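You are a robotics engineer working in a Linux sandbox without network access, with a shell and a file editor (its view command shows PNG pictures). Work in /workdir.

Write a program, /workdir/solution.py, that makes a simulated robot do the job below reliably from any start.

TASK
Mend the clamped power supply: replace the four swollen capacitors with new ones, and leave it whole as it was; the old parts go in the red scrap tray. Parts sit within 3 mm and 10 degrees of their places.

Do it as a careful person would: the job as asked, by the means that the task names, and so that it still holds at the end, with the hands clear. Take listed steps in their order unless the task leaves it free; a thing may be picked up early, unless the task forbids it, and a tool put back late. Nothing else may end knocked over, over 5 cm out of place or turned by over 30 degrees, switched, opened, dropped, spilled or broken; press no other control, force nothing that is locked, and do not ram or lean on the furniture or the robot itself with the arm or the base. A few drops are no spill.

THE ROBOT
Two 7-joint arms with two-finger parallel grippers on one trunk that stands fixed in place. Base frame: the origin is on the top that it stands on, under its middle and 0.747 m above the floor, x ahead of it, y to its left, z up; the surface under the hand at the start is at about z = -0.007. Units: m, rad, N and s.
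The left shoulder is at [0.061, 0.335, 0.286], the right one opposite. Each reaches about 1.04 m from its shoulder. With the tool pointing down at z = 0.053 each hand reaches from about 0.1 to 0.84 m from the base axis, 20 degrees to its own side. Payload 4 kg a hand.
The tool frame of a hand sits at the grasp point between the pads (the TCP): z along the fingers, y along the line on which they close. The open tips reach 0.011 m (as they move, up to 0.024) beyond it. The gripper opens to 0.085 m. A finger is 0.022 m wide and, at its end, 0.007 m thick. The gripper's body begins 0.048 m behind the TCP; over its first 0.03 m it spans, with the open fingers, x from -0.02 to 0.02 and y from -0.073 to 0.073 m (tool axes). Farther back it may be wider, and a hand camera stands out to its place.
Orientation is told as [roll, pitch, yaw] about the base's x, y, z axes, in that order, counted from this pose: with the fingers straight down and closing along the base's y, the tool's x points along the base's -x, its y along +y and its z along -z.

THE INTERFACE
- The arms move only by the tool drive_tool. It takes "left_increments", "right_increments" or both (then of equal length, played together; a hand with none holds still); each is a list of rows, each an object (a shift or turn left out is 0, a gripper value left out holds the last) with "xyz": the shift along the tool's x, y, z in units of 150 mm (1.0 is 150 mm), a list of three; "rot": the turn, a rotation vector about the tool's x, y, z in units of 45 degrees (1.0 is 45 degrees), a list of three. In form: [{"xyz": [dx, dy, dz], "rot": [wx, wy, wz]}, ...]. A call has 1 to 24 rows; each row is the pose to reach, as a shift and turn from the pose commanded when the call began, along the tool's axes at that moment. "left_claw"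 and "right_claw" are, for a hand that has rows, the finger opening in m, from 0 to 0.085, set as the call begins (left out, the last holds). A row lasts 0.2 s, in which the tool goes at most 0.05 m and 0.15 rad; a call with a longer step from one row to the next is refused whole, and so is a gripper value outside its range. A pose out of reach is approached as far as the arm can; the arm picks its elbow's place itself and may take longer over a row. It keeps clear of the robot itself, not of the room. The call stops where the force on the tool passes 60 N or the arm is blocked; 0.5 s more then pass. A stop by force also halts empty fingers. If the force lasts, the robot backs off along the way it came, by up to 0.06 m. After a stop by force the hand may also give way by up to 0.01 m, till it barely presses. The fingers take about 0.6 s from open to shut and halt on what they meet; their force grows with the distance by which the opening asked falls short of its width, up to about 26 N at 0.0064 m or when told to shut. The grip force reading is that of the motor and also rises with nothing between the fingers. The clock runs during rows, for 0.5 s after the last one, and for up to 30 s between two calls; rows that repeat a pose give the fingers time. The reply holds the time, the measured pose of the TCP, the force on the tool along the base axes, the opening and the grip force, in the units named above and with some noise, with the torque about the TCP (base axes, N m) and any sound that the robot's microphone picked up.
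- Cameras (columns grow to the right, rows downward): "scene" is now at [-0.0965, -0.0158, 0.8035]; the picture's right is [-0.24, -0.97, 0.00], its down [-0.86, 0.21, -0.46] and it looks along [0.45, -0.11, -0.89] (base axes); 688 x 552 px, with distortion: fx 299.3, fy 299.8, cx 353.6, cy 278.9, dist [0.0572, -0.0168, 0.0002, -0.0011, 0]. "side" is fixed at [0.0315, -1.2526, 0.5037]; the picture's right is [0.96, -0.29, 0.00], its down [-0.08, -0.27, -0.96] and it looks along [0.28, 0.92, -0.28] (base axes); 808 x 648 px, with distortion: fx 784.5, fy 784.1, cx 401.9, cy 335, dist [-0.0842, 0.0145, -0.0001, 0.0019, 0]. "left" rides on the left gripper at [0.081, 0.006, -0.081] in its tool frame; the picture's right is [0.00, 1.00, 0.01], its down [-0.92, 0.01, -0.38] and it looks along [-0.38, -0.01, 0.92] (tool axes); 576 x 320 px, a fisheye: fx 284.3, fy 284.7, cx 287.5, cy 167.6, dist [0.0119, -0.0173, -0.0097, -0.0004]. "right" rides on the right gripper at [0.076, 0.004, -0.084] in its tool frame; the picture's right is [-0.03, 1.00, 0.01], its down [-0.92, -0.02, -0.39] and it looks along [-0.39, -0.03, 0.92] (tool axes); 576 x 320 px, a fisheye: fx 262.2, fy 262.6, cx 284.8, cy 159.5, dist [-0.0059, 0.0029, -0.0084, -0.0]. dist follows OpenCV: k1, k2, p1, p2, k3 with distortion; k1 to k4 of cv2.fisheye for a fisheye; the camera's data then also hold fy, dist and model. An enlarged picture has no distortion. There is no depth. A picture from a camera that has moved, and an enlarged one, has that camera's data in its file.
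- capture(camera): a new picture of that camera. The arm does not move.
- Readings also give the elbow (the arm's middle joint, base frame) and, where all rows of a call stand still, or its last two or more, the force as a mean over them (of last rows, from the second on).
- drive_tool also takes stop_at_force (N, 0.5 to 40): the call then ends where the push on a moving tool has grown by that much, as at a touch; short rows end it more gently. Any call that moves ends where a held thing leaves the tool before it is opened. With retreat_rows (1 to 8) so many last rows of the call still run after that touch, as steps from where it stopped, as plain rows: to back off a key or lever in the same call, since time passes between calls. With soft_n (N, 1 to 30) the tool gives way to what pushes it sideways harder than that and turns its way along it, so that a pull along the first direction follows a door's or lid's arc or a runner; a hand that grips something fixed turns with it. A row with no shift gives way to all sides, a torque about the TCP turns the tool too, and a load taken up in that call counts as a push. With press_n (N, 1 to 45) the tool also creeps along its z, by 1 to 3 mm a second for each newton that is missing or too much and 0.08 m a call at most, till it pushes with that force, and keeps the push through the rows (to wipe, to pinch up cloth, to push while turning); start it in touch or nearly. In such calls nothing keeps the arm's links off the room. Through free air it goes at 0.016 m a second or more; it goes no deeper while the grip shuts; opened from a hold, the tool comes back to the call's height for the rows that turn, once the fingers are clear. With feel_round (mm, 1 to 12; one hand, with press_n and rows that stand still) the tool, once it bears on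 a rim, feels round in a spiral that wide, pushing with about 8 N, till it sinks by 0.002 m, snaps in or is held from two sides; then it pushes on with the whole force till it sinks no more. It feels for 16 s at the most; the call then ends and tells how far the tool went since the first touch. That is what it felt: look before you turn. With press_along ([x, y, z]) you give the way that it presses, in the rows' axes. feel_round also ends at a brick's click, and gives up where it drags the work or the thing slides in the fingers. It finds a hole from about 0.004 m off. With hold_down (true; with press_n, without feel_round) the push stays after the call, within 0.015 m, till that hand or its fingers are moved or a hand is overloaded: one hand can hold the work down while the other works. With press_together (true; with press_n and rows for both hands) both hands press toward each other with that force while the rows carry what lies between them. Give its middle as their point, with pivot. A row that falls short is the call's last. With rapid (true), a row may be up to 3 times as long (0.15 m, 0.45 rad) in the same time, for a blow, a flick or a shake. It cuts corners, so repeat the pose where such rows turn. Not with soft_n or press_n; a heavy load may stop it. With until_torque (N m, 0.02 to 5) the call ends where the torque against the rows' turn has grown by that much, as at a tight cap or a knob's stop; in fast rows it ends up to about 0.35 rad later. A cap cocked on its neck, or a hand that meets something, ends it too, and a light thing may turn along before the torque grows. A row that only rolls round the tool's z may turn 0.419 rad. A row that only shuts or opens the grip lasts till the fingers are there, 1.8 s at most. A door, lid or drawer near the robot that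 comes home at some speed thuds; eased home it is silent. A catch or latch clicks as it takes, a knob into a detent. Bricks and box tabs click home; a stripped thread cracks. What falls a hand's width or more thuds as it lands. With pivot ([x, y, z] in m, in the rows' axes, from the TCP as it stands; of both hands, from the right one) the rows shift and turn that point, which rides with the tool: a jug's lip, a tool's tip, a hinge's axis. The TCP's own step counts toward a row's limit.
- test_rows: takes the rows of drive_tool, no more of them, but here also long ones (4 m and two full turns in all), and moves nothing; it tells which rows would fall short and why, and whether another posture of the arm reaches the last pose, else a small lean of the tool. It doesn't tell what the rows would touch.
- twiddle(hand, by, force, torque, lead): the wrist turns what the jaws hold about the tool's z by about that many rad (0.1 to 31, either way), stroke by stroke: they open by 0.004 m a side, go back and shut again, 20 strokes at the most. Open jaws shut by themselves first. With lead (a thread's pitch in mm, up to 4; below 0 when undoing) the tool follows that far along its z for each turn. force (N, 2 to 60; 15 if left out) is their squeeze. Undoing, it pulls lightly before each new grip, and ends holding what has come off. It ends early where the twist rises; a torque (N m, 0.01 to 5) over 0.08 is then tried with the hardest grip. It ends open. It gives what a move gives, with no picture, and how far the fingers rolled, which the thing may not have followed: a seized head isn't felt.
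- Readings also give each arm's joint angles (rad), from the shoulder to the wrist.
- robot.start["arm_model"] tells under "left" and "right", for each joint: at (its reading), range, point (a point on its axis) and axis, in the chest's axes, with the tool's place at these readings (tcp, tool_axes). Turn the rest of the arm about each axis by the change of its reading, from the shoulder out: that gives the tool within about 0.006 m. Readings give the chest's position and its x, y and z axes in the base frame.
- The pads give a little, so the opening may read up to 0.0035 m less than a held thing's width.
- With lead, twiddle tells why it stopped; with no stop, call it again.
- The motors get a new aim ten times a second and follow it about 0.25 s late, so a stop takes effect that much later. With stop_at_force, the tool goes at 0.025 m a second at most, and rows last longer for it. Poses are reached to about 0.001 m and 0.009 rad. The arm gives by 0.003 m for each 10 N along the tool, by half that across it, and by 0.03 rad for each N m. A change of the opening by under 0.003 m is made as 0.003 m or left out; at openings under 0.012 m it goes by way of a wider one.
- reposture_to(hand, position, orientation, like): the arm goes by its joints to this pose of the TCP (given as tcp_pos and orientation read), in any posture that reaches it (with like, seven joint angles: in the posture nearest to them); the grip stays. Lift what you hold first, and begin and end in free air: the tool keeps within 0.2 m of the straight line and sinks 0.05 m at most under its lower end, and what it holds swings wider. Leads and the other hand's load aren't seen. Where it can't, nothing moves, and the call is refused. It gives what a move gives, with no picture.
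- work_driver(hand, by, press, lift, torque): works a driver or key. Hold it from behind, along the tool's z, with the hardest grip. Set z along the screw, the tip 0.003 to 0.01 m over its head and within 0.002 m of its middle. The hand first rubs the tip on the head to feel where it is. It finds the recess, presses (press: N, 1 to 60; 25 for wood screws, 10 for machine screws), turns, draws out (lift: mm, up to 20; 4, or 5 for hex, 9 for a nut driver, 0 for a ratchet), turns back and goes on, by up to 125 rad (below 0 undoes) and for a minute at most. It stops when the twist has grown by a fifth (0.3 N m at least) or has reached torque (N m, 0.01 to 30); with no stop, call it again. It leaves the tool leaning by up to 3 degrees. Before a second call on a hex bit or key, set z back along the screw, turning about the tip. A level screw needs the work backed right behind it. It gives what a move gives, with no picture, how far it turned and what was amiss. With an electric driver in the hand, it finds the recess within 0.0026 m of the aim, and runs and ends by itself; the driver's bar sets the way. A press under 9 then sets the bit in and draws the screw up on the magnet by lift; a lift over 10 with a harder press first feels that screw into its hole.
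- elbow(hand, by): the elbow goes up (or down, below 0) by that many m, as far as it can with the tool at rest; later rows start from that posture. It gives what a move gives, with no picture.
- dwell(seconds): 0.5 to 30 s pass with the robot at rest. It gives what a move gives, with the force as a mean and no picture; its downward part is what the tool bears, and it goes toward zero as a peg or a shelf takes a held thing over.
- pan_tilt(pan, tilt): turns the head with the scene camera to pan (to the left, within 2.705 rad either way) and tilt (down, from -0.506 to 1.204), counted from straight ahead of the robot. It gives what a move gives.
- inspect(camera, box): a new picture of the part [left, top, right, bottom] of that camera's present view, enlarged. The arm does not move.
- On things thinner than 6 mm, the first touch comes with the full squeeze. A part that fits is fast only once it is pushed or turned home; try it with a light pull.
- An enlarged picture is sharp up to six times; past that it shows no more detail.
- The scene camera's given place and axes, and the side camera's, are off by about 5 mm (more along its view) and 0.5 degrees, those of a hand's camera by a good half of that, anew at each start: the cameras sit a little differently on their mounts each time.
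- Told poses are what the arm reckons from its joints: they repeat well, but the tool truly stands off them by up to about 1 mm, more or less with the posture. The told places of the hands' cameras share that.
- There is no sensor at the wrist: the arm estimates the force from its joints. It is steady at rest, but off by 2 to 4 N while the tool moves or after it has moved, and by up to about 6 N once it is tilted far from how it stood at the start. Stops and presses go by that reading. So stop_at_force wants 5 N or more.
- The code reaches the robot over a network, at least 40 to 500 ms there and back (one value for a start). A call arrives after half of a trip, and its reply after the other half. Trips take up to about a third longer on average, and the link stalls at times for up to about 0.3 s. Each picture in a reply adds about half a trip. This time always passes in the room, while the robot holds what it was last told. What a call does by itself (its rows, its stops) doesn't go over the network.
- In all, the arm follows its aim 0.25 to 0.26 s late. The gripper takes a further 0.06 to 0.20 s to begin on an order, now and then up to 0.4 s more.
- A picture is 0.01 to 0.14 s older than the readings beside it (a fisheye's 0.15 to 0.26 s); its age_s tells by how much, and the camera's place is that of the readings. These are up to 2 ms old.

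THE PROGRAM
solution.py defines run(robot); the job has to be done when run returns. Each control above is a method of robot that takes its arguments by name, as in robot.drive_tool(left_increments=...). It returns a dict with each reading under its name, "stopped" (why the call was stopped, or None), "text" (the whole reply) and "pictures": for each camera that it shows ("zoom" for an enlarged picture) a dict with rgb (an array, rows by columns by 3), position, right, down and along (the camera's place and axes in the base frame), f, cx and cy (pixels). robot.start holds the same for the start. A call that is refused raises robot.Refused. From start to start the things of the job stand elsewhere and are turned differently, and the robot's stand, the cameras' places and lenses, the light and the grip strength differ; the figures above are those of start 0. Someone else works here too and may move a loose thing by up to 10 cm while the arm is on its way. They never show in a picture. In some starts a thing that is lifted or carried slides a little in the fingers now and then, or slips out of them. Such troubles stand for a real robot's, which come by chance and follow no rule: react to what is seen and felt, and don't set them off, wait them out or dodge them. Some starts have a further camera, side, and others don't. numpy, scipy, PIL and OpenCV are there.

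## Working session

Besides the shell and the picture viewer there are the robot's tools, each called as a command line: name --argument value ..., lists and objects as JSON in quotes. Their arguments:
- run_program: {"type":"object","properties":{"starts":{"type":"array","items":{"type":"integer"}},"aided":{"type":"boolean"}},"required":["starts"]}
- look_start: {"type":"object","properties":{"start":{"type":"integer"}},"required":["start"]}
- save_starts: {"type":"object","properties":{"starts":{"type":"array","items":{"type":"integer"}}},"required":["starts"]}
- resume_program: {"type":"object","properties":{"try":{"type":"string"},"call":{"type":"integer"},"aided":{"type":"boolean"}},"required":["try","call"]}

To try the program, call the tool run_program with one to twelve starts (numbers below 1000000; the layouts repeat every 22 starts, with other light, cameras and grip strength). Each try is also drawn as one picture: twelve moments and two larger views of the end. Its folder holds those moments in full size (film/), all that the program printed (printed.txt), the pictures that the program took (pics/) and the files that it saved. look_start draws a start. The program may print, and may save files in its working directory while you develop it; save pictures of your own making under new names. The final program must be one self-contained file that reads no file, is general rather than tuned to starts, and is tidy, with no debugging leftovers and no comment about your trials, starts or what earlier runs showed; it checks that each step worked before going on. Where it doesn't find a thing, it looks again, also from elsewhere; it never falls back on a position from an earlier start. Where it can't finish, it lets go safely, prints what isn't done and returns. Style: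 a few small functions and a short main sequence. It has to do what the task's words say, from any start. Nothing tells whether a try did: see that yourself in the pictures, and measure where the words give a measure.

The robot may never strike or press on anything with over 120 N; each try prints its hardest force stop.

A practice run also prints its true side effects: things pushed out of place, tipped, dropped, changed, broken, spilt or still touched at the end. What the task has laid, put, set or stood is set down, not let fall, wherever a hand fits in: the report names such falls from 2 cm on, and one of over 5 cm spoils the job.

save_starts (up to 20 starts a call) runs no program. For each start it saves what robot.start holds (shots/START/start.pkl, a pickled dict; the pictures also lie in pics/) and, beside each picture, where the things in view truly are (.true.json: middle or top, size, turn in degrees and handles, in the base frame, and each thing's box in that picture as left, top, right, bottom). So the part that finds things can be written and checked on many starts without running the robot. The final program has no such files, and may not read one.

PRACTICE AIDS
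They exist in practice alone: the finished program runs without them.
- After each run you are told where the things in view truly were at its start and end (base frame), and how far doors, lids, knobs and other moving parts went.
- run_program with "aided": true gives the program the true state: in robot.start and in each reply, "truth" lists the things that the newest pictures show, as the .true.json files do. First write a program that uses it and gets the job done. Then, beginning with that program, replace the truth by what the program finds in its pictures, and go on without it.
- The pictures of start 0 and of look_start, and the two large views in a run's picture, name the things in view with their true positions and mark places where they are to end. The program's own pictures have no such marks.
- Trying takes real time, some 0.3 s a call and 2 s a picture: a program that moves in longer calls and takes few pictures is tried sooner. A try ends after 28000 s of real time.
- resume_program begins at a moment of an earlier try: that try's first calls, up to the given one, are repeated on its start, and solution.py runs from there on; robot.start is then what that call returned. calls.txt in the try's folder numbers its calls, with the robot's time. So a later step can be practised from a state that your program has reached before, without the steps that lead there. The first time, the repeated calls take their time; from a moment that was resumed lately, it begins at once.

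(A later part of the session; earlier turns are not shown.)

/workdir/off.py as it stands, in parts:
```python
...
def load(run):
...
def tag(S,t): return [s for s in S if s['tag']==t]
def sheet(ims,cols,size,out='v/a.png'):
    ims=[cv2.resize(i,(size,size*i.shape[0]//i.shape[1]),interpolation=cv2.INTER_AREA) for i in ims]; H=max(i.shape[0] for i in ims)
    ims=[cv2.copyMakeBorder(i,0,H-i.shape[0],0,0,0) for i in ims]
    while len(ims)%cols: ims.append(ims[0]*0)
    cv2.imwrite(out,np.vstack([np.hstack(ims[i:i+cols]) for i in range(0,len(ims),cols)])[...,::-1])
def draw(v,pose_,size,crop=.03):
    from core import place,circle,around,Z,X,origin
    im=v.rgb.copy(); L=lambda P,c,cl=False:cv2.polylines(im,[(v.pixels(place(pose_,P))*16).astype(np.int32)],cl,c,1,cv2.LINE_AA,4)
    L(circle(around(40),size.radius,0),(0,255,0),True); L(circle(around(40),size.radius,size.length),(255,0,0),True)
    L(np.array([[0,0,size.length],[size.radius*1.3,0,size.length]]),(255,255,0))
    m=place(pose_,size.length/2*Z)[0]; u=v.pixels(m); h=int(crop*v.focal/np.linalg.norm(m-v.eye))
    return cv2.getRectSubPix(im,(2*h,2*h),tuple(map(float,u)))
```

```bash
cd /workdir && cat src/d_parts.py
```

```text
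# ---------------------------------------------------------------- measuring a capacitor

# edge width, weight of the edges, spread in place and in turn, number of fits kept
CAN_STAGES = [(2.5 * MM, 0.3, 5 * MM, 0.4, 3), (MM, 1, 1.5 * MM, 0.15, 2), (0.4 * MM, 2, 0.5 * MM, 0.04, 1)]


def silhouette(middles, size, eye, margin, bevels=(0.5 * MM, 0.5 * MM)):
    """Points on the outline of cans (poses of their middles), grown by the margin.

    They come twelve each for the far end, the near end and the two sides.
    """
    sight = place(inv(middles), eye)[:, 0]
    facing = np.arctan2(sight[:, 1], sight[:, 0])[:, None]
    arc, side = np.linspace(-1.4, 1.4, 12), np.linspace(-0.85, 0.85, 12)
    limb = np.full(12, np.arccos(size.radius / max(norm(sight[0, :2]), 2 * size.radius)))
    angles = facing + np.concatenate([arc, arc + np.pi, limb, -limb])
    heights = np.sign(sight[:, 2:]) * np.concatenate([0 * arc - 1, 0 * arc + 1, side, side])
    grown = margin - np.repeat([*bevels, 0, 0], 12)
    return place(middles, circle(angles, size.radius + grown, heights * (size.length / 2 + grown)))


def sleeve_mask(view, point):
    """A view whose layers all tell where the deep blue of a new capacitor's sleeve is."""
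    near = view.sample(floor_grid(point, 0.02, MM), 0.5 * MM)[..., BLUE]
    blueness = cv2.GaussianBlur(view.layers[..., BLUE], (0, 0), 1)
    return view.showing(np.clip((blueness - np.percentile(near, 99) + 0.42) / 0.14, 0, 1))


def dark_mask(view, point):
    """A view whose layers all tell where the dark brown of an old capacitor's sleeve is."""
    near = view.sample(floor_grid(point, 0.016, MM), 0.5 * MM).reshape(-1, 3)
    sleeve = np.median(near[np.argsort(near[:, LIGHT] + np.abs(near[:, BLUE] + 0.1))[:150]], axis=0)
    difference = norm((cv2.GaussianBlur(view.layers, (0, 0), 1) - sleeve) * [0.7, 1, 1], axis=-1)
    return view.showing(np.clip((0.4 - difference) / 0.15, 0, 1))


def fit_can(views, masks, starts, size, stages=CAN_STAGES):
    """The best pose for the middle of a can of this size, from several starts, and its score."""
    def middles(trials):
        return start @ pose(trials[:, :3], vectors(trials[:, 3], trials[:, 4], 0))

    def contrast(trials):
        total, poses = 0, middles(trials)
        for view, mask in zip(views, masks):
            core, inside, outside, beyond = (silhouette(poses, size, view.eye, margin) for margin in
                                             (-2.5 * MM - width / 2, -width, width, width + 0.7 * MM))
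            sleeve = 0.5 * mask.sample(core, width * 0.7) - mask.sample(beyond, width * 0.7)
            total += sleeve[..., 0] + weight * edge_contrast(view, inside, outside, width * 0.7)
        return total.mean(axis=1) / len(views)

    for width, weight, shift, turn, kept in stages:
        fits = []
        for start in starts:
            best, score = search(contrast, [shift] * 3 + [turn] * 2, rounds=10, count=160)
            fits.append((middles(best[None])[0], score))
        fits.sort(key=lambda fit: -fit[1])
        starts = [middle for middle, _ in fits[:kept]]
    return fits[0]


def pin_evidence(views, can):
    """How clearly two thin lines stand out from the bottom of the can, at their best roll."""
    size = can.size
    side, depth = combinations((0, np.pi), np.linspace(0.15, 0.85, 6) * size.pin_length)
    pins = place(can.pose, circle(around(48)[:24, None] + side, size.pin_pitch / 2, -depth))
    total = 0
    for view in views:
        sight = unit(view.eye - origin(can.pose))
        across = unit(np.cross(sight, axis(can.pose)))
        scans = view.sample(pins + np.arange(-6, 7)[:, None, None, None] * 0.3 * MM * across, 0.2 * MM)
        left, middle, right = scans[:-8], scans[4:-4], scans[8:]
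        line = np.sqrt(np.maximum(((middle - left) * (middle - right)).sum(axis=-1), 0))
        total += np.tanh(3 * line.max(axis=0)).mean(axis=1)
    return total.max() / len(views)


def top_evidence(masks, can):
    """Above zero where the can's top is seen to be bare metal, below where it is blue."""
    disc = place(can.pose, circle(around(16), np.tile([0.3, 0.6], 8) * can.size.radius, can.size.length))
    return sum(max(axis(can.pose) @ unit(mask.eye - can.point(1)) - 0.3, 0)
               * (1 - 2 * mask.sample(disc, 0.2 * MM).mean()) for mask in masks)


def find_capacitor(views, point, sizes, old):
    """The capacitor, new or old, that lies or stands near the point, or None."""
    masks = [(dark_mask if old else sleeve_mask)(view, point) for view in views]
    starts = [frame(point, (1, 2, 3), way) for way in (X, Y, Z, X + Y, X - Y)]
    middle, score, size = max(((*fit_can(views, masks, starts, size), size) for size in sizes),
                              key=lambda fit: fit[1])
    ends = [Capacitor(middle @ pose(turn=turn * X) @ pose(-size.length / 2 * Z), size, old)
            for turn in (0, np.pi)]
    can = max(ends, key=lambda end: pin_evidence(views, end) + top_evidence(masks, end))
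    return can if score > 1.2 else None


def drift(view, can):
    """How far, along the ground, the can lies from where it was measured; None if it is gone."""
    mask = (dark_mask if can.old else sleeve_mask)(view, can.point(0.5))
    stages = [(width, weight, shift, 0.01, 1) for width, weight, shift, *_ in CAN_STAGES[1:]]
    middle, score = fit_can([view], [mask], [can.box()[0]], can.size, stages)
    sight, offset = origin(middle) - view.eye, origin(middle) - can.point(0.5)
    offset -= sight * offset[2] / sight[2]
    return offset if score > 1.1 and norm(offset) < 4.5 * MM else None


def fit_top(views, can, shift, tilt):
    """Refines the pose of a new capacitor whose top is in sight; also gives the fit's score.

    Shift and tilt tell how unsure the pose is.  Its x turns to the nearest arm of the top's cross.
    """
    size, angles = can.size, around(40)
    weights = np.repeat([0.5, 0.15, 0.175, 0.175], 12) / 12

    def cans(trials):
        tops = can.pose @ pose(trials[:, :3] + size.length * Z, vectors(trials[:, 3], trials[:, 4], 0))
        return tops @ pose(-size.length * Z)

    def contrast(trials):
        poses, total = cans(trials), 0
        rims = [place(poses, circle(angles, size.disc + way, size.length)) for way in (-width, width)]
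        for view in views:
            outlines = [silhouette(poses @ pose(size.length / 2 * Z), size, view.eye, way, (0.3 * MM, 0.7 * MM))
                        for way in (-width, width)]
            total += edge_contrast(view, *rims, width * 0.7, (0.5, -1, 0)).mean(axis=1)
            total += edge_contrast(view, *outlines, width * 0.7, (-0.5, 2, 0)) @ weights
        return total / len(views) - 0.01 * norm(trials[:, 3:] / tilt, axis=1) ** 2

    best = None
    for width, share in ((1.3 * MM, 1), (0.6 * MM, 0.4), (0.25 * MM, 0.2)):
        best, score = search(contrast, share * np.repeat([shift, tilt], [3, 2]), best, count=320)
    upright = cans(best[None])[0]
    turned = upright @ pose(turn=around(720)[:, None] * Z)
    line, *beside = (place(turned, vectors(np.linspace(0.2, 0.75, 10) * size.disc, side * 0.8 * MM, size.length))
                     for side in (0, 1, -1))
    cross = sum(edge_contrast(view, side, line, 0.3 * MM, X).mean(axis=1) for view in views for side in beside)
    return Capacitor(turned[270 + np.roll(cross, 90).reshape(4, -1).sum(axis=0).argmax()], size), score


def find_stripe(views, can):
    """The can turned to that arm of its cross which points at the stripe, and how clear that is."""
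    size, turned = can.size, can.pose @ pose(turn=around(4)[:, None] * Z)
    rim = size.disc + np.linspace(0.2, 0.7, 4) * (size.radius - size.disc)
    band, sleeve = (np.array([place(turned, circle(side * angle, rim, size.length - 0.3 * MM))
                              for side in (1, -1)]) for angle in (0.16, 0.46))
    paler = np.mean([edge_contrast(view, band, sleeve, 0.2 * MM, (0.4, -1, 0)).mean(axis=2).min(axis=0)
                     for view in views], axis=0)
    second, first = np.argsort(paler)[-2:]
    return replace(can, pose=turned[first]), paler[first] - paler[second]


def fit_seat(views, seat):
    """Refines the pose of an empty seat by its white ring and the white mark in it."""
    radius, line = seat.size.ring, 0.4 * MM
    angles, spoke = around(60), np.linspace(0.15, 0.85, 10) * seat.size.ring
    open_angles = angles[np.abs(angles) > MARK + 0.15]
    edges = [(circle(angles, radius), circle(angles), line),
             (circle(open_angles, radius - 2 * line), -circle(open_angles), line)]
    edges += [(circle(side * MARK, spoke), circle(side * (MARK + np.pi / 2)), 1) for side in (1, -1)]

    def contrast(trials):
        poses = seat.pose @ pose(trials[:, :3], trials[:, 3:] * Z)
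        white = place(poses, np.vstack([edge - min(width, most) * out for edge, out, most in edges]))
        bare = place(poses, np.vstack([edge + (2 * width - min(width, most)) * out for edge, out, most in edges]))
        return np.mean([edge_contrast(view, white, bare, width * 0.7, (0.7, 0.7, -0.7))
                        for view in views], axis=(0, 2))

    best = None
    for width in (1.5 * MM, 0.6 * MM, 0.25 * MM):
        best, score = search(contrast, np.multiply((1.2, 1.2, 1, 10), width), best)
    return Capacitor(seat.pose @ pose(best[:3], best[3] * Z), seat.size), score
```

```bash
cd /workdir && cat src/e_cell.py
```

```text
# ---------------------------------------------------------------- moving about and looking

def downward(point, leans=(0, 0.25, 0.5), yaws=16):
    """Tool poses at the point with the fingers down, turned and leaning all ways."""
    yaw, lean, way = combinations(around(yaws), leans, around(8))
    keep = (lean > 0) | (way == 0)
    return pose(point, circle(way, lean)[keep]) @ frame(0, circle(yaw[keep]), -Z)


def backed(tools, *distances):
    """For each tool pose, those that lie so far back along its fingers."""
    return tools[..., None, :, :] @ pose(-np.outer(distances, Z))


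def clearance(boxes, tools, opening):
    spheres = hand_spheres(opening)
    return (distance_to(boxes, place(tools, spheres[:, :3])) - spheres[:, 3]).min(axis=-1)


def lean_of(tools):
    return np.arccos(np.clip(-axis(tools)[..., 2], -1, 1))


def comfort(arm, courses):
    """How well each course (a few tool poses) suits the arm: 0 at best, under -3 if not at all."""
    ease = arm.ease(courses).min(axis=-1)
    way = np.abs(arm.joints_for(courses[:, 0]) - arm.joints).max(axis=-1)
    return 4 * np.minimum(ease - 0.25, 0) - 5 * (ease < 0.03) - 0.08 * way


class Cell:
    """The robot together with what it knows of the bench."""

    def __init__(self, robot):
        self.robot = robot
        self.arms = [Arm(robot, "left"), Arm(robot, "right")]
        self.head_error = pose()
        self.bench = None
        self.loose = []
        self.first_views = []
        self.scrap_area = 0.0

    def other(self, arm):
        return self.arms[arm is self.arms[0]]

    def obstacles(self, besides=None):
        return self.bench.fixtures() + [
            can.box() for can in self.bench.seats() + self.loose
            if besides is None or norm(can.point(0.5) - besides.point(0.5)) > 8 * MM]

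    def free_spot(self):
        """A clear place on the mat that both hands reach."""
        half = np.multiply(MAT_SIZE, self.bench.scale * MM / 2) - 0.07
        spots = place(self.bench.mat, vectors(*combinations(*np.linspace(-half, half, 40).T), 0))
        room = np.minimum(distance_to(self.obstacles()[2:], spots), 0.085)
        stretch = np.max([abs(norm(spots - arm.shoulder, axis=1) - 0.58) for arm in self.arms], axis=0)
        return spots[np.argmax(room - 0.15 * stretch)]

    def choose(self, courses, opening, arms=None, besides=None, wanted=0.015, bonus=0.0):
        """The best arm and course (by its index) for room, reach and an upright hand; its merit."""
        room = clearance(self.obstacles(besides), courses, opening).min(axis=-1)
        merit = bonus + 2 * np.minimum(room / wanted - 1, 0) - 3 * (room < 0) - lean_of(courses[:, 0])
        merits = np.array([merit + comfort(arm, courses) for arm in arms or self.arms])
        hand, index = np.unravel_index(merits.argmax(), merits.shape)
        return (arms or self.arms)[hand], index, merits.max()

    def park(self, *arms):
        for arm in arms:
            if np.abs(arm.joints - PARKED)[:6].max() > 0.1:
                self.travel(arm, arm.tool_at(np.append(PARKED[:6], np.clip(arm.joints[6], -0.3, 0.3))), False)

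    def travel(self, arm, target, alone=True):
        """Takes the hand to a far pose by the lowest way that is clear; the other one parks."""
        if alone:
            self.park(self.other(arm))
        start, goal = ends = np.array([arm.joints, arm.joints_for(target)])
        boxes = self.obstacles() if self.bench else []
        needed = min(0.03, *clearance(boxes, arm.tool_at(ends), arm.opening) - 3 * MM)
        for share in (0, 0.04, 0.08, 0.16, 0.3, 0.5, 0.8):
            raised = ends + share * (PARKED - ends) * [0, 1, 1, 1, 0, 1, 0]
            stops = [start, *(raised if share else []), goal]
            way = arm.tool_at(np.linspace(stops[:-1], stops[1:], 25))
            if clearance(boxes, way, arm.opening).min() >= needed:
                break
        for stop in stops[1:]:
            arm.swing(stop)

    def head_views(self, tiles):
        """Views of the bench from the head, cut into so many tiles each way."""
        self.park(*self.arms)
        self.robot.pan_tilt(pan=-0.1, tilt=1.05)
        lens, half, views = self.robot.start["pictures"]["scene"], np.array([0.8, 0.62]) / tiles, []
        for tile in product(range(1 - tiles, tiles, 2), repeat=2):
            box = zoom_box(lens, np.append(0.9 * half * tile, 1), half)
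            views.append(View(self.robot.inspect(camera="scene", box=box)["pictures"]["zoom"],
                              self.head_error))
        return views

    def close_views(self, point, radius=0.045, distance=0.1):
        """Views of a point from three sides, by the hand that gets there most easily."""
        stations = pose(distance * (0.45 * X - Z) - vectors([0.015, 0.115, 0.115], [0, 0.07, -0.07], 0))
        courses = downward(point, yaws=12)[:, None] @ stations
        arm, index, _ = self.choose(courses, 0.085, wanted=0.025)
        self.travel(arm, courses[index, 0])
        views = []
        for station in courses[index]:
            arm.move(station, rest=2, claw=0.085)
            views.append(arm.look(point, radius))
        return views


def calibrate_camera(cell, arm):
    """Finds how far the hand's camera sits off its told place, from a view of the shut pads."""
    courses = downward(cell.free_spot(), (0, 0.25))[:, None] @ pose((0.04, 0, -0.09))
    cell.travel(arm, courses[cell.choose(courses, 0.085, [arm])[1], 0])
    arm.move(arm.aim, rest=6, claw=0)
    told = arm.pose @ frame(np.multiply(PADS_MIDDLE, MM), Z, X)
    seen, _, contrast = fit_rectangle([arm.look(origin(told), 0.04)], told, np.multiply(PADS_SIZE, MM / 2),
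                                      None, (0.002, 0.002, 0.002, 0.003, 0), (1.5 * MM, 0.6 * MM, 0.25 * MM))
    if contrast < 0.5:
        raise Setback(f"the {arm.name} camera doesn't show the pads")
    arm.mount_error += origin(told - seen) @ arm.pose[:3, :3]


def survey(cell):
    """Maps the bench: roughly from the head, then exactly with the hands' cameras."""
    overview, = cell.head_views(1)
    board, scale = spot_board(overview)
    cell.bench = Bench(find_mat(overview, board, scale), board, scale)
    cell.bench.tray = find_tray([overview], cell.bench)
    for arm in reversed(cell.arms):
        calibrate_camera(cell, arm)
    half = np.multiply(BOARD_SIZE, scale * MM / 2)
    board, factor, contrast = fit_rectangle(cell.close_views(origin(board), 0.16, 0.19), board, half, -2 * Y,
                                            (0.01, 0.01, 0.01, 0.02, 0.03), (8 * MM, 2.5 * MM, 0.8 * MM))
    if contrast < 0.35:
        raise Setback("the circuit board can't be measured")
    seen, _, _ = fit_rectangle([overview], board, half * factor, -2 * Y, (0.01, 0.01, 0, 0.02, 0),
                               (10 * MM, 4 * MM, 1.5 * MM))
    correction = board @ inv(seen)
    cell.head_error = correction @ cell.head_error
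    cell.bench = Bench(correction @ find_mat(overview, seen, scale * factor), board @ pose(1.5 * MM * Z),
                       scale * factor, cell.bench.tray)
    cell.bench.mat = cell.bench.mat @ pose(1.5 * MM * Z)
    cell.bench.tray = find_tray(cell.close_views(origin(cell.bench.tray[0]), 0.16, 0.17), cell.bench)
    cell.first_views = cell.head_views(2)
```

```bash
cd /workdir && cat src/f_work.py dev/mech.py dev/log.py
```

```text
# ---------------------------------------------------------------- handling

def check_hold(arm, size=None):
    if not arm.holding or size and abs(arm.opening - 2 * size.radius + MM) > 3.5 * MM:
        raise Setback(f"the {arm.name} hand doesn't hold the capacitor")


def top_grips(can, yaws, depth):
    """Tool poses that take the can along its axis, with the tips so far down from its top."""
    return can.pose @ frame((can.size.length - depth + TIP) * Z, circle(yaws), -Z)


def grasp(arm, target, opening):
    """Closes in along the fingers, feeling for anything in the way, and grips."""
    arm.move(backed(target, 0.028)[0], claw=opening, rest=1)
    arm.move(target, step=4 * MM, stop_at_force=8)
    if norm(origin(arm.pose - target)) > 3 * MM:
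        arm.move(backed(target, 0.06)[0])
        raise Setback("something is in the fingers' way")
    arm.grip(0)


def set_down(arm, ground):
    """Lowers what the hand holds till it touches, lets go and draws the hand back."""
    fall = place(arm.aim, TIP * Z)[0, 2] - ground
    arm.shift(-max(fall - 0.06, 0) * Z)
    arm.shift(-min(fall, 0.06) * Z, step=3 * MM, stop_at_force=6)
    arm.grip(arm.opening + 12 * MM)
    arm.move(backed(arm.aim, 0.015)[0], step=5 * MM)
    arm.shift(0.06 * Z)


def lay_aside(cell, arm):
    """Puts what the hand holds down on a clear part of the mat."""
    spot = cell.free_spot()
    courses = backed(downward(spot + 0.04 * Z, (0, 0.2)), 0.07, 0)
    cell.travel(arm, courses[cell.choose(courses, 0.05, [arm])[1], 0])
    set_down(arm, spot[2])
    return spot + 0.01 * Z


def pull_out(cell, seat):
    """Pulls the swollen capacitor straight out of its seat; gives the arm that holds it."""
    opening = 2 * seat.size.radius + 13 * MM
    courses = backed(top_grips(seat, around(24), 17 * MM), 0.06, 0)
    reach = [arm.ease(downward(origin(cell.bench.tray[0]) + 0.1 * Z)).max() > 0.1 for arm in cell.arms]
    arm, index, _ = cell.choose(courses, opening, [a for a, ok in zip(cell.arms, reach) if ok], seat, 4 * MM)
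    cell.travel(arm, courses[index, 0])
    grasp(arm, courses[index, 1], opening)
    check_hold(arm, seat.size)
    arm.shift(12 * MM * Z, step=3 * MM)
    arm.move(courses[index, 0], rest=1)
    check_hold(arm, seat.size)
    return arm


def look_in_tray(cell, arm):
    """Brings the hand over the tray; gives the freest spot of its floor and the area that is taken."""
    for _ in range(4):
        rim, half = cell.bench.tray
        tools = downward(origin(rim))
        courses = np.stack([tools @ pose((-0.03, 0, -0.12)), pose(0.03 * Z) @ tools], axis=1)
        cell.travel(arm, courses[cell.choose(courses, arm.opening, [arm])[1], 0])
        arm.move(arm.aim)
        view = arm.look(origin(rim), 0.16)
        seen, _, contrast = fit_rectangle([view], rim, half, TRAY_COLOUR, (0.04, 0.04, 0, 0.2, 0),
                                          (25 * MM, 8 * MM, 2 * MM))
        cell.bench.tray = seen, half
        if contrast > 0.3 and norm(origin(seen - rim)) < 0.02:
            break
    else:
        raise Setback("the scrap tray is not to be found")
    floor = place(seen, floor_grid((TRAY_FLOOR + 10 - TRAY_HEIGHT) * MM * Z, half[0], MM))
    inside = distance_to([(seen, np.append(half, 1))], floor) < -7 * MM
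    redness = view.sample(floor, MM)[..., RED]
    free = inside & (redness > 0.65 * np.percentile(redness[inside], 60))
    room = np.minimum(cv2.distanceTransform(np.uint8(free), cv2.DIST_L2, 5), 32)
    return floor.reshape(-1, 3)[room.argmax()], np.sum(inside & ~free) * MM ** 2


def check_scrapped(cell, arm, size):
    _, area = look_in_tray(cell, arm)
    if area < cell.scrap_area + size.radius ** 2:
        raise Setback("the old capacitor is not in the tray")
    cell.scrap_area = area


def scrap(cell, arm, size):
    """Sets the old capacitor in the hand down on a free part of the tray's floor."""
    spot, _ = look_in_tray(cell, arm)
    arm.shift((spot - place(arm.aim, 0.04 * Z)[0]) * [1, 1, 0] - 0.03 * Z)
    check_hold(arm)
    set_down(arm, spot[2] - 0.01)
    check_scrapped(cell, arm, size)


def side_grips(can, heights, inset, pitches):
    """Tool poses that grip the can across, with a point of the pads on its axis at these heights.

    That point lies just behind the tips and by the inset toward the can's top.
    """
    height, roll, pitch, flip, depth = combinations(heights, around(24), pitches, (0, np.pi), (4 * MM, 6 * MM))
    level = frame(origin(can.pose), Z + 0.01 * X, axis(can.pose))
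    return (level @ pose(vectors(0, 0, height), vectors(0, 0, roll)) @ frame(0, Z, -X)
            @ pose(turn=vectors(0, pitch, 0))
            @ pose(vectors(-inset * np.cos(pitch), 0, depth - TIP), vectors(0, 0, flip)))


def plan_pick(cell, can, fitters):
    """The best way to pick the can up: its merit, its kind, the arm, the tool's pose, the opening.

    Taken by the "top" it can be fitted at once, by the "foot" it can be passed on to one of the
    fitting hands; otherwise it has to be laid "aside" and taken anew.
    """
    size, width = can.size, 2 * can.size.radius
    endways = side_grips(can, [(size.length - size.pin_length) / 2], 0, [0]) @ pose(turn=np.pi / 2 * Z)
    kinds = [(0.0, "top", fitters, top_grips(can, around(24), TOP_DEPTH), width),
             (0.0, "foot", [cell.other(arm) for arm in fitters],
              side_grips(can, [5 * MM], 6 * MM, (0, 0.2, 0.4, 0.7, 1.2, np.pi / 2)), width),
             (-1.6, "aside", None, side_grips(can, np.linspace(-0.1, 1.1, 5) * size.length, 0,
                                              (-1.2, -0.5, -0.25, 0, 0.25, 0.5, 1.2)), width),
             (-2.2, "aside", None, np.vstack([endways @ pose(x * MM * X) for x in (-6, 0, 6)]),
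              size.length + size.pin_length)]
    plans = []
    for (worth, kind, arms, tools, span), gap in product(kinds, (4.5 * MM, 2.5 * MM)):
        tools = tools[lean_of(tools) < 0.75]
        if len(tools) and arms != []:
            arm, index, merit = cell.choose(backed(tools, 0.07, 0.03, 0.012, 0), span + 2 * gap, arms, can, 4 * MM)
            plans.append((merit + worth + 600 * (gap - 4.5 * MM), kind, arm, tools[index], span + 2 * gap))
    return max(plans, key=lambda plan: plan[0])


def find_new_parts(cell):
    """Brings the list of the loose new capacitors up to date."""
    points = spot_new_parts(cell.head_views(2), cell.bench)
    cell.loose = [can for can in cell.loose
                  if any(norm((point - can.point(0.5))[:2]) < 0.016 for point in points)]
    for point in points:
        if all(norm((point - can.point(0.5))[:2]) > 0.016 for can in cell.loose):
            examine(cell, point)


def examine(cell, point, old=False):
    can = find_capacitor(cell.close_views(point), point, [cell.bench.size(name) for name in SIZES], old)
    if can:
        cell.loose = [known for known in cell.loose if norm(known.point(0.5) - can.point(0.5)) > 0.012] + [can]
    return can


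def approach(cell, arm, can, target):
    """Brings the hand over the can and looks whether it still lies there; gives the corrected target."""
    cell.travel(arm, backed(target, 0.07)[0])
    arm.grip(0.06)
    cell.loose.remove(can)
    offset = drift(arm.look(can.point(0.5), 0.04), can)
    if offset is None:
        raise Setback("the capacitor no longer lies where it did")
    return pose(offset) @ target


def lift(arm, target, opening):
    grasp(arm, target, opening)
    arm.move(backed(target, 0.012)[0], step=4 * MM)
    arm.move(backed(target, 0.09)[0], rest=1)
    check_hold(arm)


def pick_up(cell, seat):
    """Picks up a new capacitor for the seat; gives the arm, the kind of grip and the can as held."""
    uprights = backed(top_grips(seat, around(12), TOP_DEPTH), 0, 0.06)
    fitters = [arm for arm in cell.arms if np.median(arm.ease(uprights).min(axis=1)) > 0.12]
    find_new_parts(cell)
    for _ in range(4):
        plans = [(*plan_pick(cell, can, fitters), can) for can in cell.loose if can.size == seat.size]
        if not plans:
            raise Setback(f"no new {seat.size.name} capacitor is to be found")
        merit, kind, arm, target, opening, can = max(plans, key=lambda plan: plan[0])
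        target = approach(cell, arm, can, target)
        if kind == "top":
            held = take_by_top(arm, can, seat)
            arm.move(backed(arm.aim, 0.09)[0], step=0.01)
            return arm, held
        lift(arm, target, opening)
        if kind == "foot":
            check_hold(arm, can.size)
            return cell.other(arm), hand_over(cell, arm, replace(can, pose=inv(target) @ can.pose), seat)
        examine(cell, lay_aside(cell, arm))
    raise Setback("the new capacitor can't be taken by its foot")


def plan_meeting(cell, giver, held):
    """Poses of the two tools in which the free hand has the can's top between its fingers."""
    taker = cell.other(giver)
    takes = top_grips(held, around(12), TOP_DEPTH)
    mine, theirs = hand_spheres(giver.opening), hand_spheres(giver.opening + 0.016)
    mine, theirs = mine[mine[:, 3] > 9 * MM], theirs[theirs[:, 3] > 9 * MM]
    turned = takes[:, None] @ pose(turn=np.outer((-0.4, 0, 0.4), Z))
    gaps = norm(place(turned, theirs[:, :3])[..., None, :] - mine[:, :3], axis=-1) - mine[:, 3] - theirs[:, 3:]
    gaps = gaps.min(axis=(1, 2, 3))
    takes = takes[gaps >= min(gaps.max(), 0.012)]
    apart = np.arccos(-axis(held.pose)[2])
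    x, y, z, heading, share = combinations((0.32, 0.38, 0.44), (-0.05, 0.03, 0.11, 0.19), (0.1, 0.14, 0.19),
                                           (-0.4, 0, 0.4), (0.35, 0.5, 0.65))
    across = circle(heading + np.sign(taker.shoulder[1]) * np.pi / 2)
    tops = [np.sin(tilt)[:, None] * across + np.cos(tilt)[:, None] * Z
            for tilt in (apart * (1 - share), np.pi - apart * share)]
    gives = frame(vectors(x, y, z + origin(cell.bench.mat)[2]), tops[1] + 0.05 * X, tops[0]) @ inv(
        frame(held.point(1), Z + 0.05 * X, axis(held.pose)))
    boxes = cell.obstacles()
    merit = -2 * z[:, None]
    for arm, courses in ((giver, gives[:, None, None]), (taker, backed(gives[:, None] @ takes, 0.06, 0))):
        room = clearance(boxes, courses, 0.045).min(axis=-1)
        merit = merit + 100 * np.minimum(room - 0.03, 0) + 4 * np.minimum(arm.ease(courses).min(axis=-1) - 0.45, 0)
    place_index, take_index = np.unravel_index(merit.argmax(), merit.shape)
    return gives[place_index], gives[place_index] @ takes[take_index]


def take_by_top(arm, can, seat):
    """Grips the can ahead of the hand by its top, so that the wrist can turn its stripe to the mark.

    Gives the can in the tool's frame.
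    """
    start, views, opening = arm.aim, [], 2 * can.size.radius + 14 * MM
    for side in (0.025, -0.025):
        arm.move(start @ pose((-0.02, side, 0)), rest=2, claw=0.06)
        views.append(arm.look(can.point(0.7), 0.035))
    seen, score = fit_top(views, can, 3 * MM, 0.08)
    seen, clearness = find_stripe(views, seen)
    if score < 0.6 or clearness < 0.1:
        raise Setback("the capacitor's top and stripe are not to be seen")
    facing = axis(start, 0) @ seen.pose[:3, :3]
    turns = np.array([0, 0.2, -0.2, 0.4, -0.4])
    yaws = np.arctan2(facing[1], facing[0]) + turns
    wrist_room = arm.limits[1, 6] - np.abs(arm.joints_for(top_grips(seat, yaws, TOP_DEPTH))[:, 6])
    target = top_grips(seen, yaws[np.minimum(wrist_room, 0.3).argmax()], TOP_DEPTH)
    arm.move(backed(target, 0.04)[0], claw=opening)
    grasp(arm, target, opening)
    check_hold(arm, can.size)
    return replace(seen, pose=inv(target) @ seen.pose)


def hand_over(cell, giver, held, seat):
    """Passes the can to the other hand; gives it in that tool's frame."""
    taker = cell.other(giver)
    give, take = plan_meeting(cell, giver, held)
    cell.travel(giver, give)
    check_hold(giver, held.size)
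    taker.grip(0.06)
    cell.travel(taker, backed(take, 0.06)[0], alone=False)
    taken = take_by_top(taker, replace(held, pose=giver.pose @ held.pose), seat)
    giver.grip(2 * held.size.radius + 12 * MM)
    giver.move(backed(give, 0.07)[0])
    return taken


def measure_held(arm, held):
    """The can in the tool's frame, as the hand's camera shows it now."""
    check_hold(arm, held.size)
    can = replace(held, pose=arm.pose @ held.pose)
    can, score = fit_top([arm.look(can.point(0.5), 0.03)], can, 2 * MM, 0.1)
    if score < 0.6:
        raise Setback("the capacitor sits askew in the fingers")
    return replace(can, pose=inv(arm.pose) @ can.pose)


def measure_seat(cell, arm, held, seat):
    """Brings the can over the seat and gives the seat as the hand's camera shows it."""
    hover, views = pose(0.06 * Z) @ seat.pose @ inv(held.pose), []
    cell.travel(arm, hover)
    for side in (0.03, -0.03):
        arm.move(hover @ pose((-0.005, side, 0)), rest=2)
        views.append(arm.look(origin(seat.pose), 0.03))
    seen, contrast = fit_seat(views, seat)
    if contrast < 0.2:
        raise Setback("the empty seat is not to be seen")
    return seen


def press_home(arm, held, seat):
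    """Sets the can's pins into the seat's holes, stripe to the mark, and presses till it snaps in."""
    for _ in range(3):
        for height in (0.035, 0.012):
            arm.move(pose(height * Z) @ seat.pose @ inv(held.pose), step=0.012, rest=2)
            held = measure_held(arm, held)
        home = seat.pose @ inv(held.pose)
        arm.move(pose(9 * MM * Z) @ home, step=3 * MM, rest=1)
        arm.shift(origin(home - arm.pose) * [1, 1, 0], rest=1)
        arm.shift(-0.011 * Z, step=MM, stop_at_force=6)
        if "snap" not in arm.heard:
            arm.move(arm.aim, rest=4, press_n=40, feel_round=3, press_along=(-arm.aim[2, :3]).tolist())
        if "snap" in arm.heard:
            arm.grip(2 * seat.size.radius + 12 * MM)
            arm.move(backed(arm.aim, 0.06)[0], step=0.012)
            return
        arm.shift(0.012 * Z, step=3 * MM)
    raise Setback("the capacitor doesn't snap into its seat")


def check_seated(arm, seat):
    start, views = arm.aim, []
    for side in (0.025, -0.025):
        arm.move(start @ pose((-0.02, side, 0)), rest=2, claw=0.06)
        views.append(arm.look(seat.point(0.7), 0.035))
    can, score = fit_top(views, seat, 1.5 * MM, 0.05)
    can, _ = find_stripe(views, can)
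    error = inv(seat.pose) @ can.pose
    if score < 0.6 or norm(origin(error)) > 3 * MM or norm(rotation_vector(error)) > np.radians(10):
        raise Setback("the new capacitor doesn't sit as it should")


def run(robot):
    robot=Spy(robot); SPY.append(robot); keep('truth',truth=robot.start.get('truth'))
    try:
        c=Cell(robot); survey(c); keep('bench',bench=c.bench,head=c.head_error); log('BENCH',brief(list(vars(c.bench).values())))
        for seat in c.bench.seats(): scrap(c,pull_out(c,seat),seat.size)
        for seat in c.bench.seats():
          for _ in range(2):
            try:
                arm,held=pick_up(c,seat); seen=measure_seat(c,arm,held,seat); press_home(arm,held,seen)
                try: check_seated(arm,seen)
                except Setback as e: log('SETBACK',e)
                break
            except Setback as e:
                log('SETBACK',e)
                if any(a.holding for a in c.arms): raise
        c.park(*c.arms)
    except Exception: log(traceback.format_exc())
import pickle, traceback, time as _time
LOG=open('log.txt','w',buffering=1); STORE=[]
np.set_printoptions(precision=1,suppress=True,linewidth=200)
def log(*a): print(*a,file=LOG)
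_vi=View.__init__
def _init(self,picture,correction=np.eye(4)):
    _vi(self,picture,correction); self.pic=picture
View.__init__=_init
def pack(v):
    if isinstance(v,View): return dict(v.pic,position=v.eye,right=v.axes[:,0],down=v.axes[:,1],along=v.axes[:,2],rgb=None,n=v.pic['n'])
    if isinstance(v,(list,tuple)): return [pack(x) for x in v]
    if isinstance(v,dict): return {k:pack(x) for k,x in v.items()}
    if hasattr(v,'__dataclass_fields__'): return dict(pack(vars(v)),cls=type(v).__name__)
    return v
def keep(tag,**k):
    STORE.append(dict(pack(k),tag=tag)); pickle.dump(STORE,open('store.pkl','wb'))
class Spy:
    def __init__(s,r): s.r=r; s.start=r.start; s.Refused=r.Refused; s.n=0; s.truth=r.start.get('truth')
    def __getattr__(s,name):
        def call(**k):
            try: o=getattr(s.r,name)(**k)
            except s.r.Refused as e: log('REFUSED',name,e); raise
            s.n+=1
            if name=='inspect':
                o['pictures']['zoom']['n']=s.n; s.truth=o.get('truth')
                cv2.imwrite(f'z{s.n}.jpg',o['pictures']['zoom']['rgb'][...,::-1],[cv2.IMWRITE_JPEG_QUALITY,98,cv2.IMWRITE_JPEG_SAMPLING_FACTOR,cv2.IMWRITE_JPEG_SAMPLING_FACTOR_444])
                log(f'#{s.n}',name,k['camera'])
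            else:
                for h in('left','right'):
                    if k.get('hand')==h or h+'_increments' in k:
                        if h+'_tcp_pos' not in o: log(f'#{s.n}',name,o['text'][:200]); continue
                        log(f'#{s.n}',round(o['time']),name[:5],h[0],np.array(o[h+'_tcp_pos'])*1e3,np.degrees(o[h+'_orientation']).round().astype(int),'F',np.array(o[h+'_wrist_force']),'w',round(o[h+'_grip_width']*1e3,1),'q3',round(o[h+'_joint angles'][2],2),
                            {a:(round(b,4) if isinstance(b,float) else b) for a,b in k.items() if 'incr' not in a and a not in('hand','position','orientation','like')} or '',(o['stopped'] or '')[:160],
                            {a:b for a,b in o.items() if not a.startswith(('left','right','chest','head','stopped')) and a not in('text','truth','pictures','time')} or '')
            return o
        return call
def brief(v):
    if isinstance(v,Capacitor): return f'<{v.size.name} {origin(v.pose)*1e3} z{(axis(v.pose)*100).round().astype(int)} x{(axis(v.pose,0)*100).round().astype(int)}>'
    if isinstance(v,Arm): return v.name
    if isinstance(v,np.ndarray) and v.shape==(4,4): return f'{origin(v)*1e3} z{(axis(v)*100).round().astype(int)} x{(axis(v,0)*100).round().astype(int)}'
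    if isinstance(v,np.ndarray): return str(v*1e3)
    if isinstance(v,(list,tuple)): return '('+', '.join(map(brief,v))+')'
    return f'{v:.3f}' if isinstance(v,float) else str(v)
def trace(name,store=False):
    f=globals()[name]
    def g(*a,**k):
        if not store: log('>>',name)
        o=f(*a,**k); log('<<',name,brief(o))
        if store: keep(name,args=a,out=o,now=SPY[0].truth)
        return o
    globals()[name]=g
SPY=[]
for n in 'fit_top find_stripe drift spot_changes fit_seat find_capacitor spot_new_parts find_tray fit_rectangle'.split(): trace(n,True)
for n in 'plan_pick plan_meeting pull_out scrap press_home lay_aside take_by_top look_in_tray'.split(): trace(n)
```

```bash
cd /workdir && cat rep.py off.py ed.py build.py; ls runs | tail -30; ls runs/014_*23*/ | head -100 | tr '\n' ' '
```

```text
import sys,glob,re
for d in sorted(glob.glob(f'runs/{sys.argv[1]}*')):
    L=open(d+'/log.txt').read().splitlines(); ev=[]; n=''
    for l in L:
        if l.startswith('#'): n=l.split()[0]
        m=re.search(r"'heard': '([^']*)'",l)
        if m: ev.append(m[1]+('' if m[1] in('pop','snap') else n))
        if 'held thing left' in l: ev.append('LOST'+n)
        elif 'stopped' in l and not re.search('changed by as much|it sank|SETBACK|Setback',l): ev.append('STOP'+n+l[l.index('stopped')+26:][:50])
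        if l.startswith(('SETBACK','PRINT')) or re.match(r'\S*(Error|Setback)',l): ev.append(f'[{n} {l[:110]}]')
        if l.startswith('>> lay_aside'): ev.append('aside'+n)
        if l.startswith('REFUSED'): ev.append('ref'+n)
    print(d[5:],' '.join(ev))
import pickle,cv2,numpy as np
def overview(d):
    c=dict(d['scene']); K=np.array([[c['f'],0,c['cx']],[0,c['fy'],c['cy']],[0,0,1]]); K2=K.copy(); K2[1,1]=c['f']
    c['rgb']=cv2.undistort(c['rgb'],K,np.array(c['dist']),None,K2)[80:440,120:580]; c['cx']-=120; c['cy']-=80
    return c
def G(T,n): return [t for t in T if t['name'].startswith(n) and 'centre' in t]
def yaw(T): return np.degrees(np.arctan2(T[1,0],T[0,0]))
def wrap(a): return (a+180)%360-180
np.set_printoptions(precision=1,suppress=True,linewidth=170)
import os,glob
def load(run):
    import core
    S=pickle.load(open(f'runs/{run}/store.pkl','rb'))
    class Lazy(core.View):
        def __init__(s,p): s.p=p
        def __getattr__(s,k):
            if k.startswith('__'): raise AttributeError(k)
            s.rgb=cv2.imread(f'runs/{run}/z{s.p["n"]}.jpg')[...,::-1].copy(); core.View.__init__(s,dict(s.p,rgb=s.rgb)); return s.__dict__[k]
    def un(v):
            if 'along' in v: return Lazy(v)
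            d={k:un(x) for k,x in v.items()}
            return getattr(core,d.pop('cls'))(**d) if 'cls' in d else d
        return [un(x) for x in v] if isinstance(v,list) else v
    return un(S)
def tag(S,t): return [s for s in S if s['tag']==t]
def sheet(ims,cols,size,out='v/a.png'):
    ims=[cv2.resize(i,(size,size*i.shape[0]//i.shape[1]),interpolation=cv2.INTER_AREA) for i in ims]; H=max(i.shape[0] for i in ims)
    ims=[cv2.copyMakeBorder(i,0,H-i.shape[0],0,0,0) for i in ims]
    while len(ims)%cols: ims.append(ims[0]*0)
    cv2.imwrite(out,np.vstack([np.hstack(ims[i:i+cols]) for i in range(0,len(ims),cols)])[...,::-1])
def draw(v,pose_,size,crop=.03):
    from core import place,circle,around,Z,X,origin
    im=v.rgb.copy(); L=lambda P,c,cl=False:cv2.polylines(im,[(v.pixels(place(pose_,P))*16).astype(np.int32)],cl,c,1,cv2.LINE_AA,4)
    L(circle(around(40),size.radius,0),(0,255,0),True); L(circle(around(40),size.radius,size.length),(255,0,0),True)
    L(np.array([[0,0,size.length],[size.radius*1.3,0,size.length]]),(255,255,0))
    m=place(pose_,size.length/2*Z)[0]; u=v.pixels(m); h=int(crop*v.focal/np.linalg.norm(m-v.eye))
    return cv2.getRectSubPix(im,(2*h,2*h),tuple(map(float,u)))
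import re
def sub(f,a,b):
    f=f'/workdir/src/{f}.py' if '/' not in f else f; s=open(f).read(); assert s.count(a)==1,(f,s.count(a),a[:60]); open(f,'w').write(s.replace(a,b))
def func(f,name,new):
    """replace a top-level function or a method"""
    f=f'/workdir/src/{f}.py'; s=open(f).read(); m=re.search(rf'^( *)def {name}\(',s,re.M); ind=len(m[1])
    e=re.compile(rf'\n\n+(?= {{0,{ind}}}\S|\Z)').search(s,m.end())
    new=new.strip('\n')
    open(f,'w').write(s[:m.start()]+new+s[e.start():] if new else s[:m.start()]+s[e.end():])
import sys,glob
s=''.join(open(f).read() for f in sorted(glob.glob('src/*.py'))).rstrip()+'\n'
open('core.py','w').write(s)
open('solution.py','w').write(s+''.join('\n\n'+open(f'dev/{n}.py').read() for n in sys.argv[1:]))
009_start100
009_start101
009_start102
009_start103
009_start104
009_start105
009_start106
009_start107
010_start1
010_start12
011_start24
011_start25
011_start27
011_start32
011_start35
011_start37
011_start38
011_start40
011_start41
011_start43
012_start26
012_start31
012_start38
013_start38
014_start23
014_start26
014_start31
014_start34
014_start35
014_start38
calls.txt film film.png log.txt pics printed.txt solution.py store.pkl z103.jpg z106.jpg z107.jpg z108.jpg z109.jpg z11.jpg z112.jpg z114.jpg z116.jpg z122.jpg z124.jpg z126.jpg z129.jpg z131.jpg z133.jpg z136.jpg z138.jpg z14.jpg z140.jpg z143.jpg z154.jpg z156.jpg z16.jpg z18.jpg z21.jpg z23.jpg z25.jpg z28.jpg z29.jpg z30.jpg z31.jpg z4.jpg z40.jpg z49.jpg z58.jpg z67.jpg z7.jpg z76.jpg z85.jpg z94.jpg 
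```

```bash
cd /workdir && python rep.py 014; tail -22 runs/014_start23/log.txt | cut -c1-260; cat > t4.py <<'E'
from off import *
import core
ims=[]
for r in ('014_start23','014_start26'):
    S=load(r); t=tag(S,'fit_top')[-1]; s=tag(S,'find_stripe')[-1]
    print(t['out'][1],s['out'][1])
    for v in t['args'][0]:
        ims.append(v.rgb); ims.append(draw(v,s['out'][0].pose,s['out'][0].size))
sheet(ims,4,400)
E
python t4.py
```

```text
014_start23 pop pop pop pop ref#148 [#156 SETBACK the capacitor's top and stripe are not to be seen] [#156 <run_path>.Setback: the capacitor's top and stripe are not to be seen]
014_start26 ref#7 pop pop pop pop snap ref#196 [#204 SETBACK the capacitor's top and stripe are not to be seen] [#204 <run_path>.Setback: the capacitor's top and stripe are not to be seen]
014_start31 pop pop pop pop snap STOP#176d): the force on the tool passed its limit at 60 N aside#196 snap STOP#244d): the force on the tool passed its limit at 60 N [#262 SETBACK something is in the fingers' way] ref#268 [#284 SETBACK something is in the fingers' way] [#305 SETBACK something is in the fingers' way] [#326 SETBACK something is in the fingers' way]
014_start34 pop pop pop pop snap aside#197 ref#218 snap STOP#246nd): the force on the tool passed its limit at 60  aside#266 snap STOP#314nd): the force on the tool passed its limit at 60  aside#334 snap
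014_start35 pop pop pop pop snap aside#198 snap STOP#248d): the force on the tool passed its limit at 60 N ref#268 ref#283 snap STOP#297nd): the force on the tool passed its limit at 60  LOST#321 [#327 SETBACK the left hand doesn't hold the capacitor] LOST#353 [#359 SETBACK the left hand doesn't hold the capacitor]
014_start38 pop pop pop pop [#151 SETBACK the left hand doesn't hold the capacitor] snap ref#223 ref#226 snap ref#290 snap ref#325 ref#326 STOP#341d): the arm was blocked (upper arm on something ou snap STOP#355nd): the force on the tool passed its limit at 60 
#153 267 drive r [419.   24.2 273.6] [ 11 -30  46] F [-1.1 -1.2 -0.5] w 60.5 q3 -0.01 {'right_claw': 0.06}  
#154 inspect right
#155 268 drive r [456.9  -6.8 265.7] [ 11 -30  46] F [1.  0.4 0.3] w 60.5 q3 -0.01 {'right_claw': 0.06}  
#156 inspect right
<< fit_top (<large [447.3  45.8 176.9] z[-26 -55  80] x[95 -1 30]>, 0.585)
<< find_stripe (<large [447.3  45.8 176.9] z[-26 -55  80] x[-95   1 -30]>, 0.7214009)
SETBACK the capacitor's top and stripe are not to be seen
Traceback (most recent call last):
  File "solution.py", line 1228, in run
    arm,held=pick_up(c,seat); seen=measure_seat(c,arm,held,seat); press_home(arm,held,seen)
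             ~~~~~~~^^^^^^^^
  File "solution.py", line 1039, in pick_up
    return cell.other(arm), hand_over(cell, arm, replace(can, pose=inv(target) @ can.pose), seat)
                            ~~~~~~~~~^^^^^^^^^^^^^^^^^^^^^^^^^^^^^^^^^^^^^^^^^^^^^^^^^^^^^^^^^^^^
  File "solution.py", line 1103, in hand_over
    taken = take_by_top(taker, replace(held, pose=giver.pose @ held.pose), seat)
  File "solution.py", line 1211, in g
    o=f(*a,**k); log('<<',name,brief(o))
  File "solution.py", line 1083, in take_by_top
    raise Setback("the capacitor's top and stripe are not to be seen")
<run_path>.Setback: the capacitor's top and stripe are not to be seen

0.5846538524520998 0.7214009
0.506347042397833 0.7689931
```

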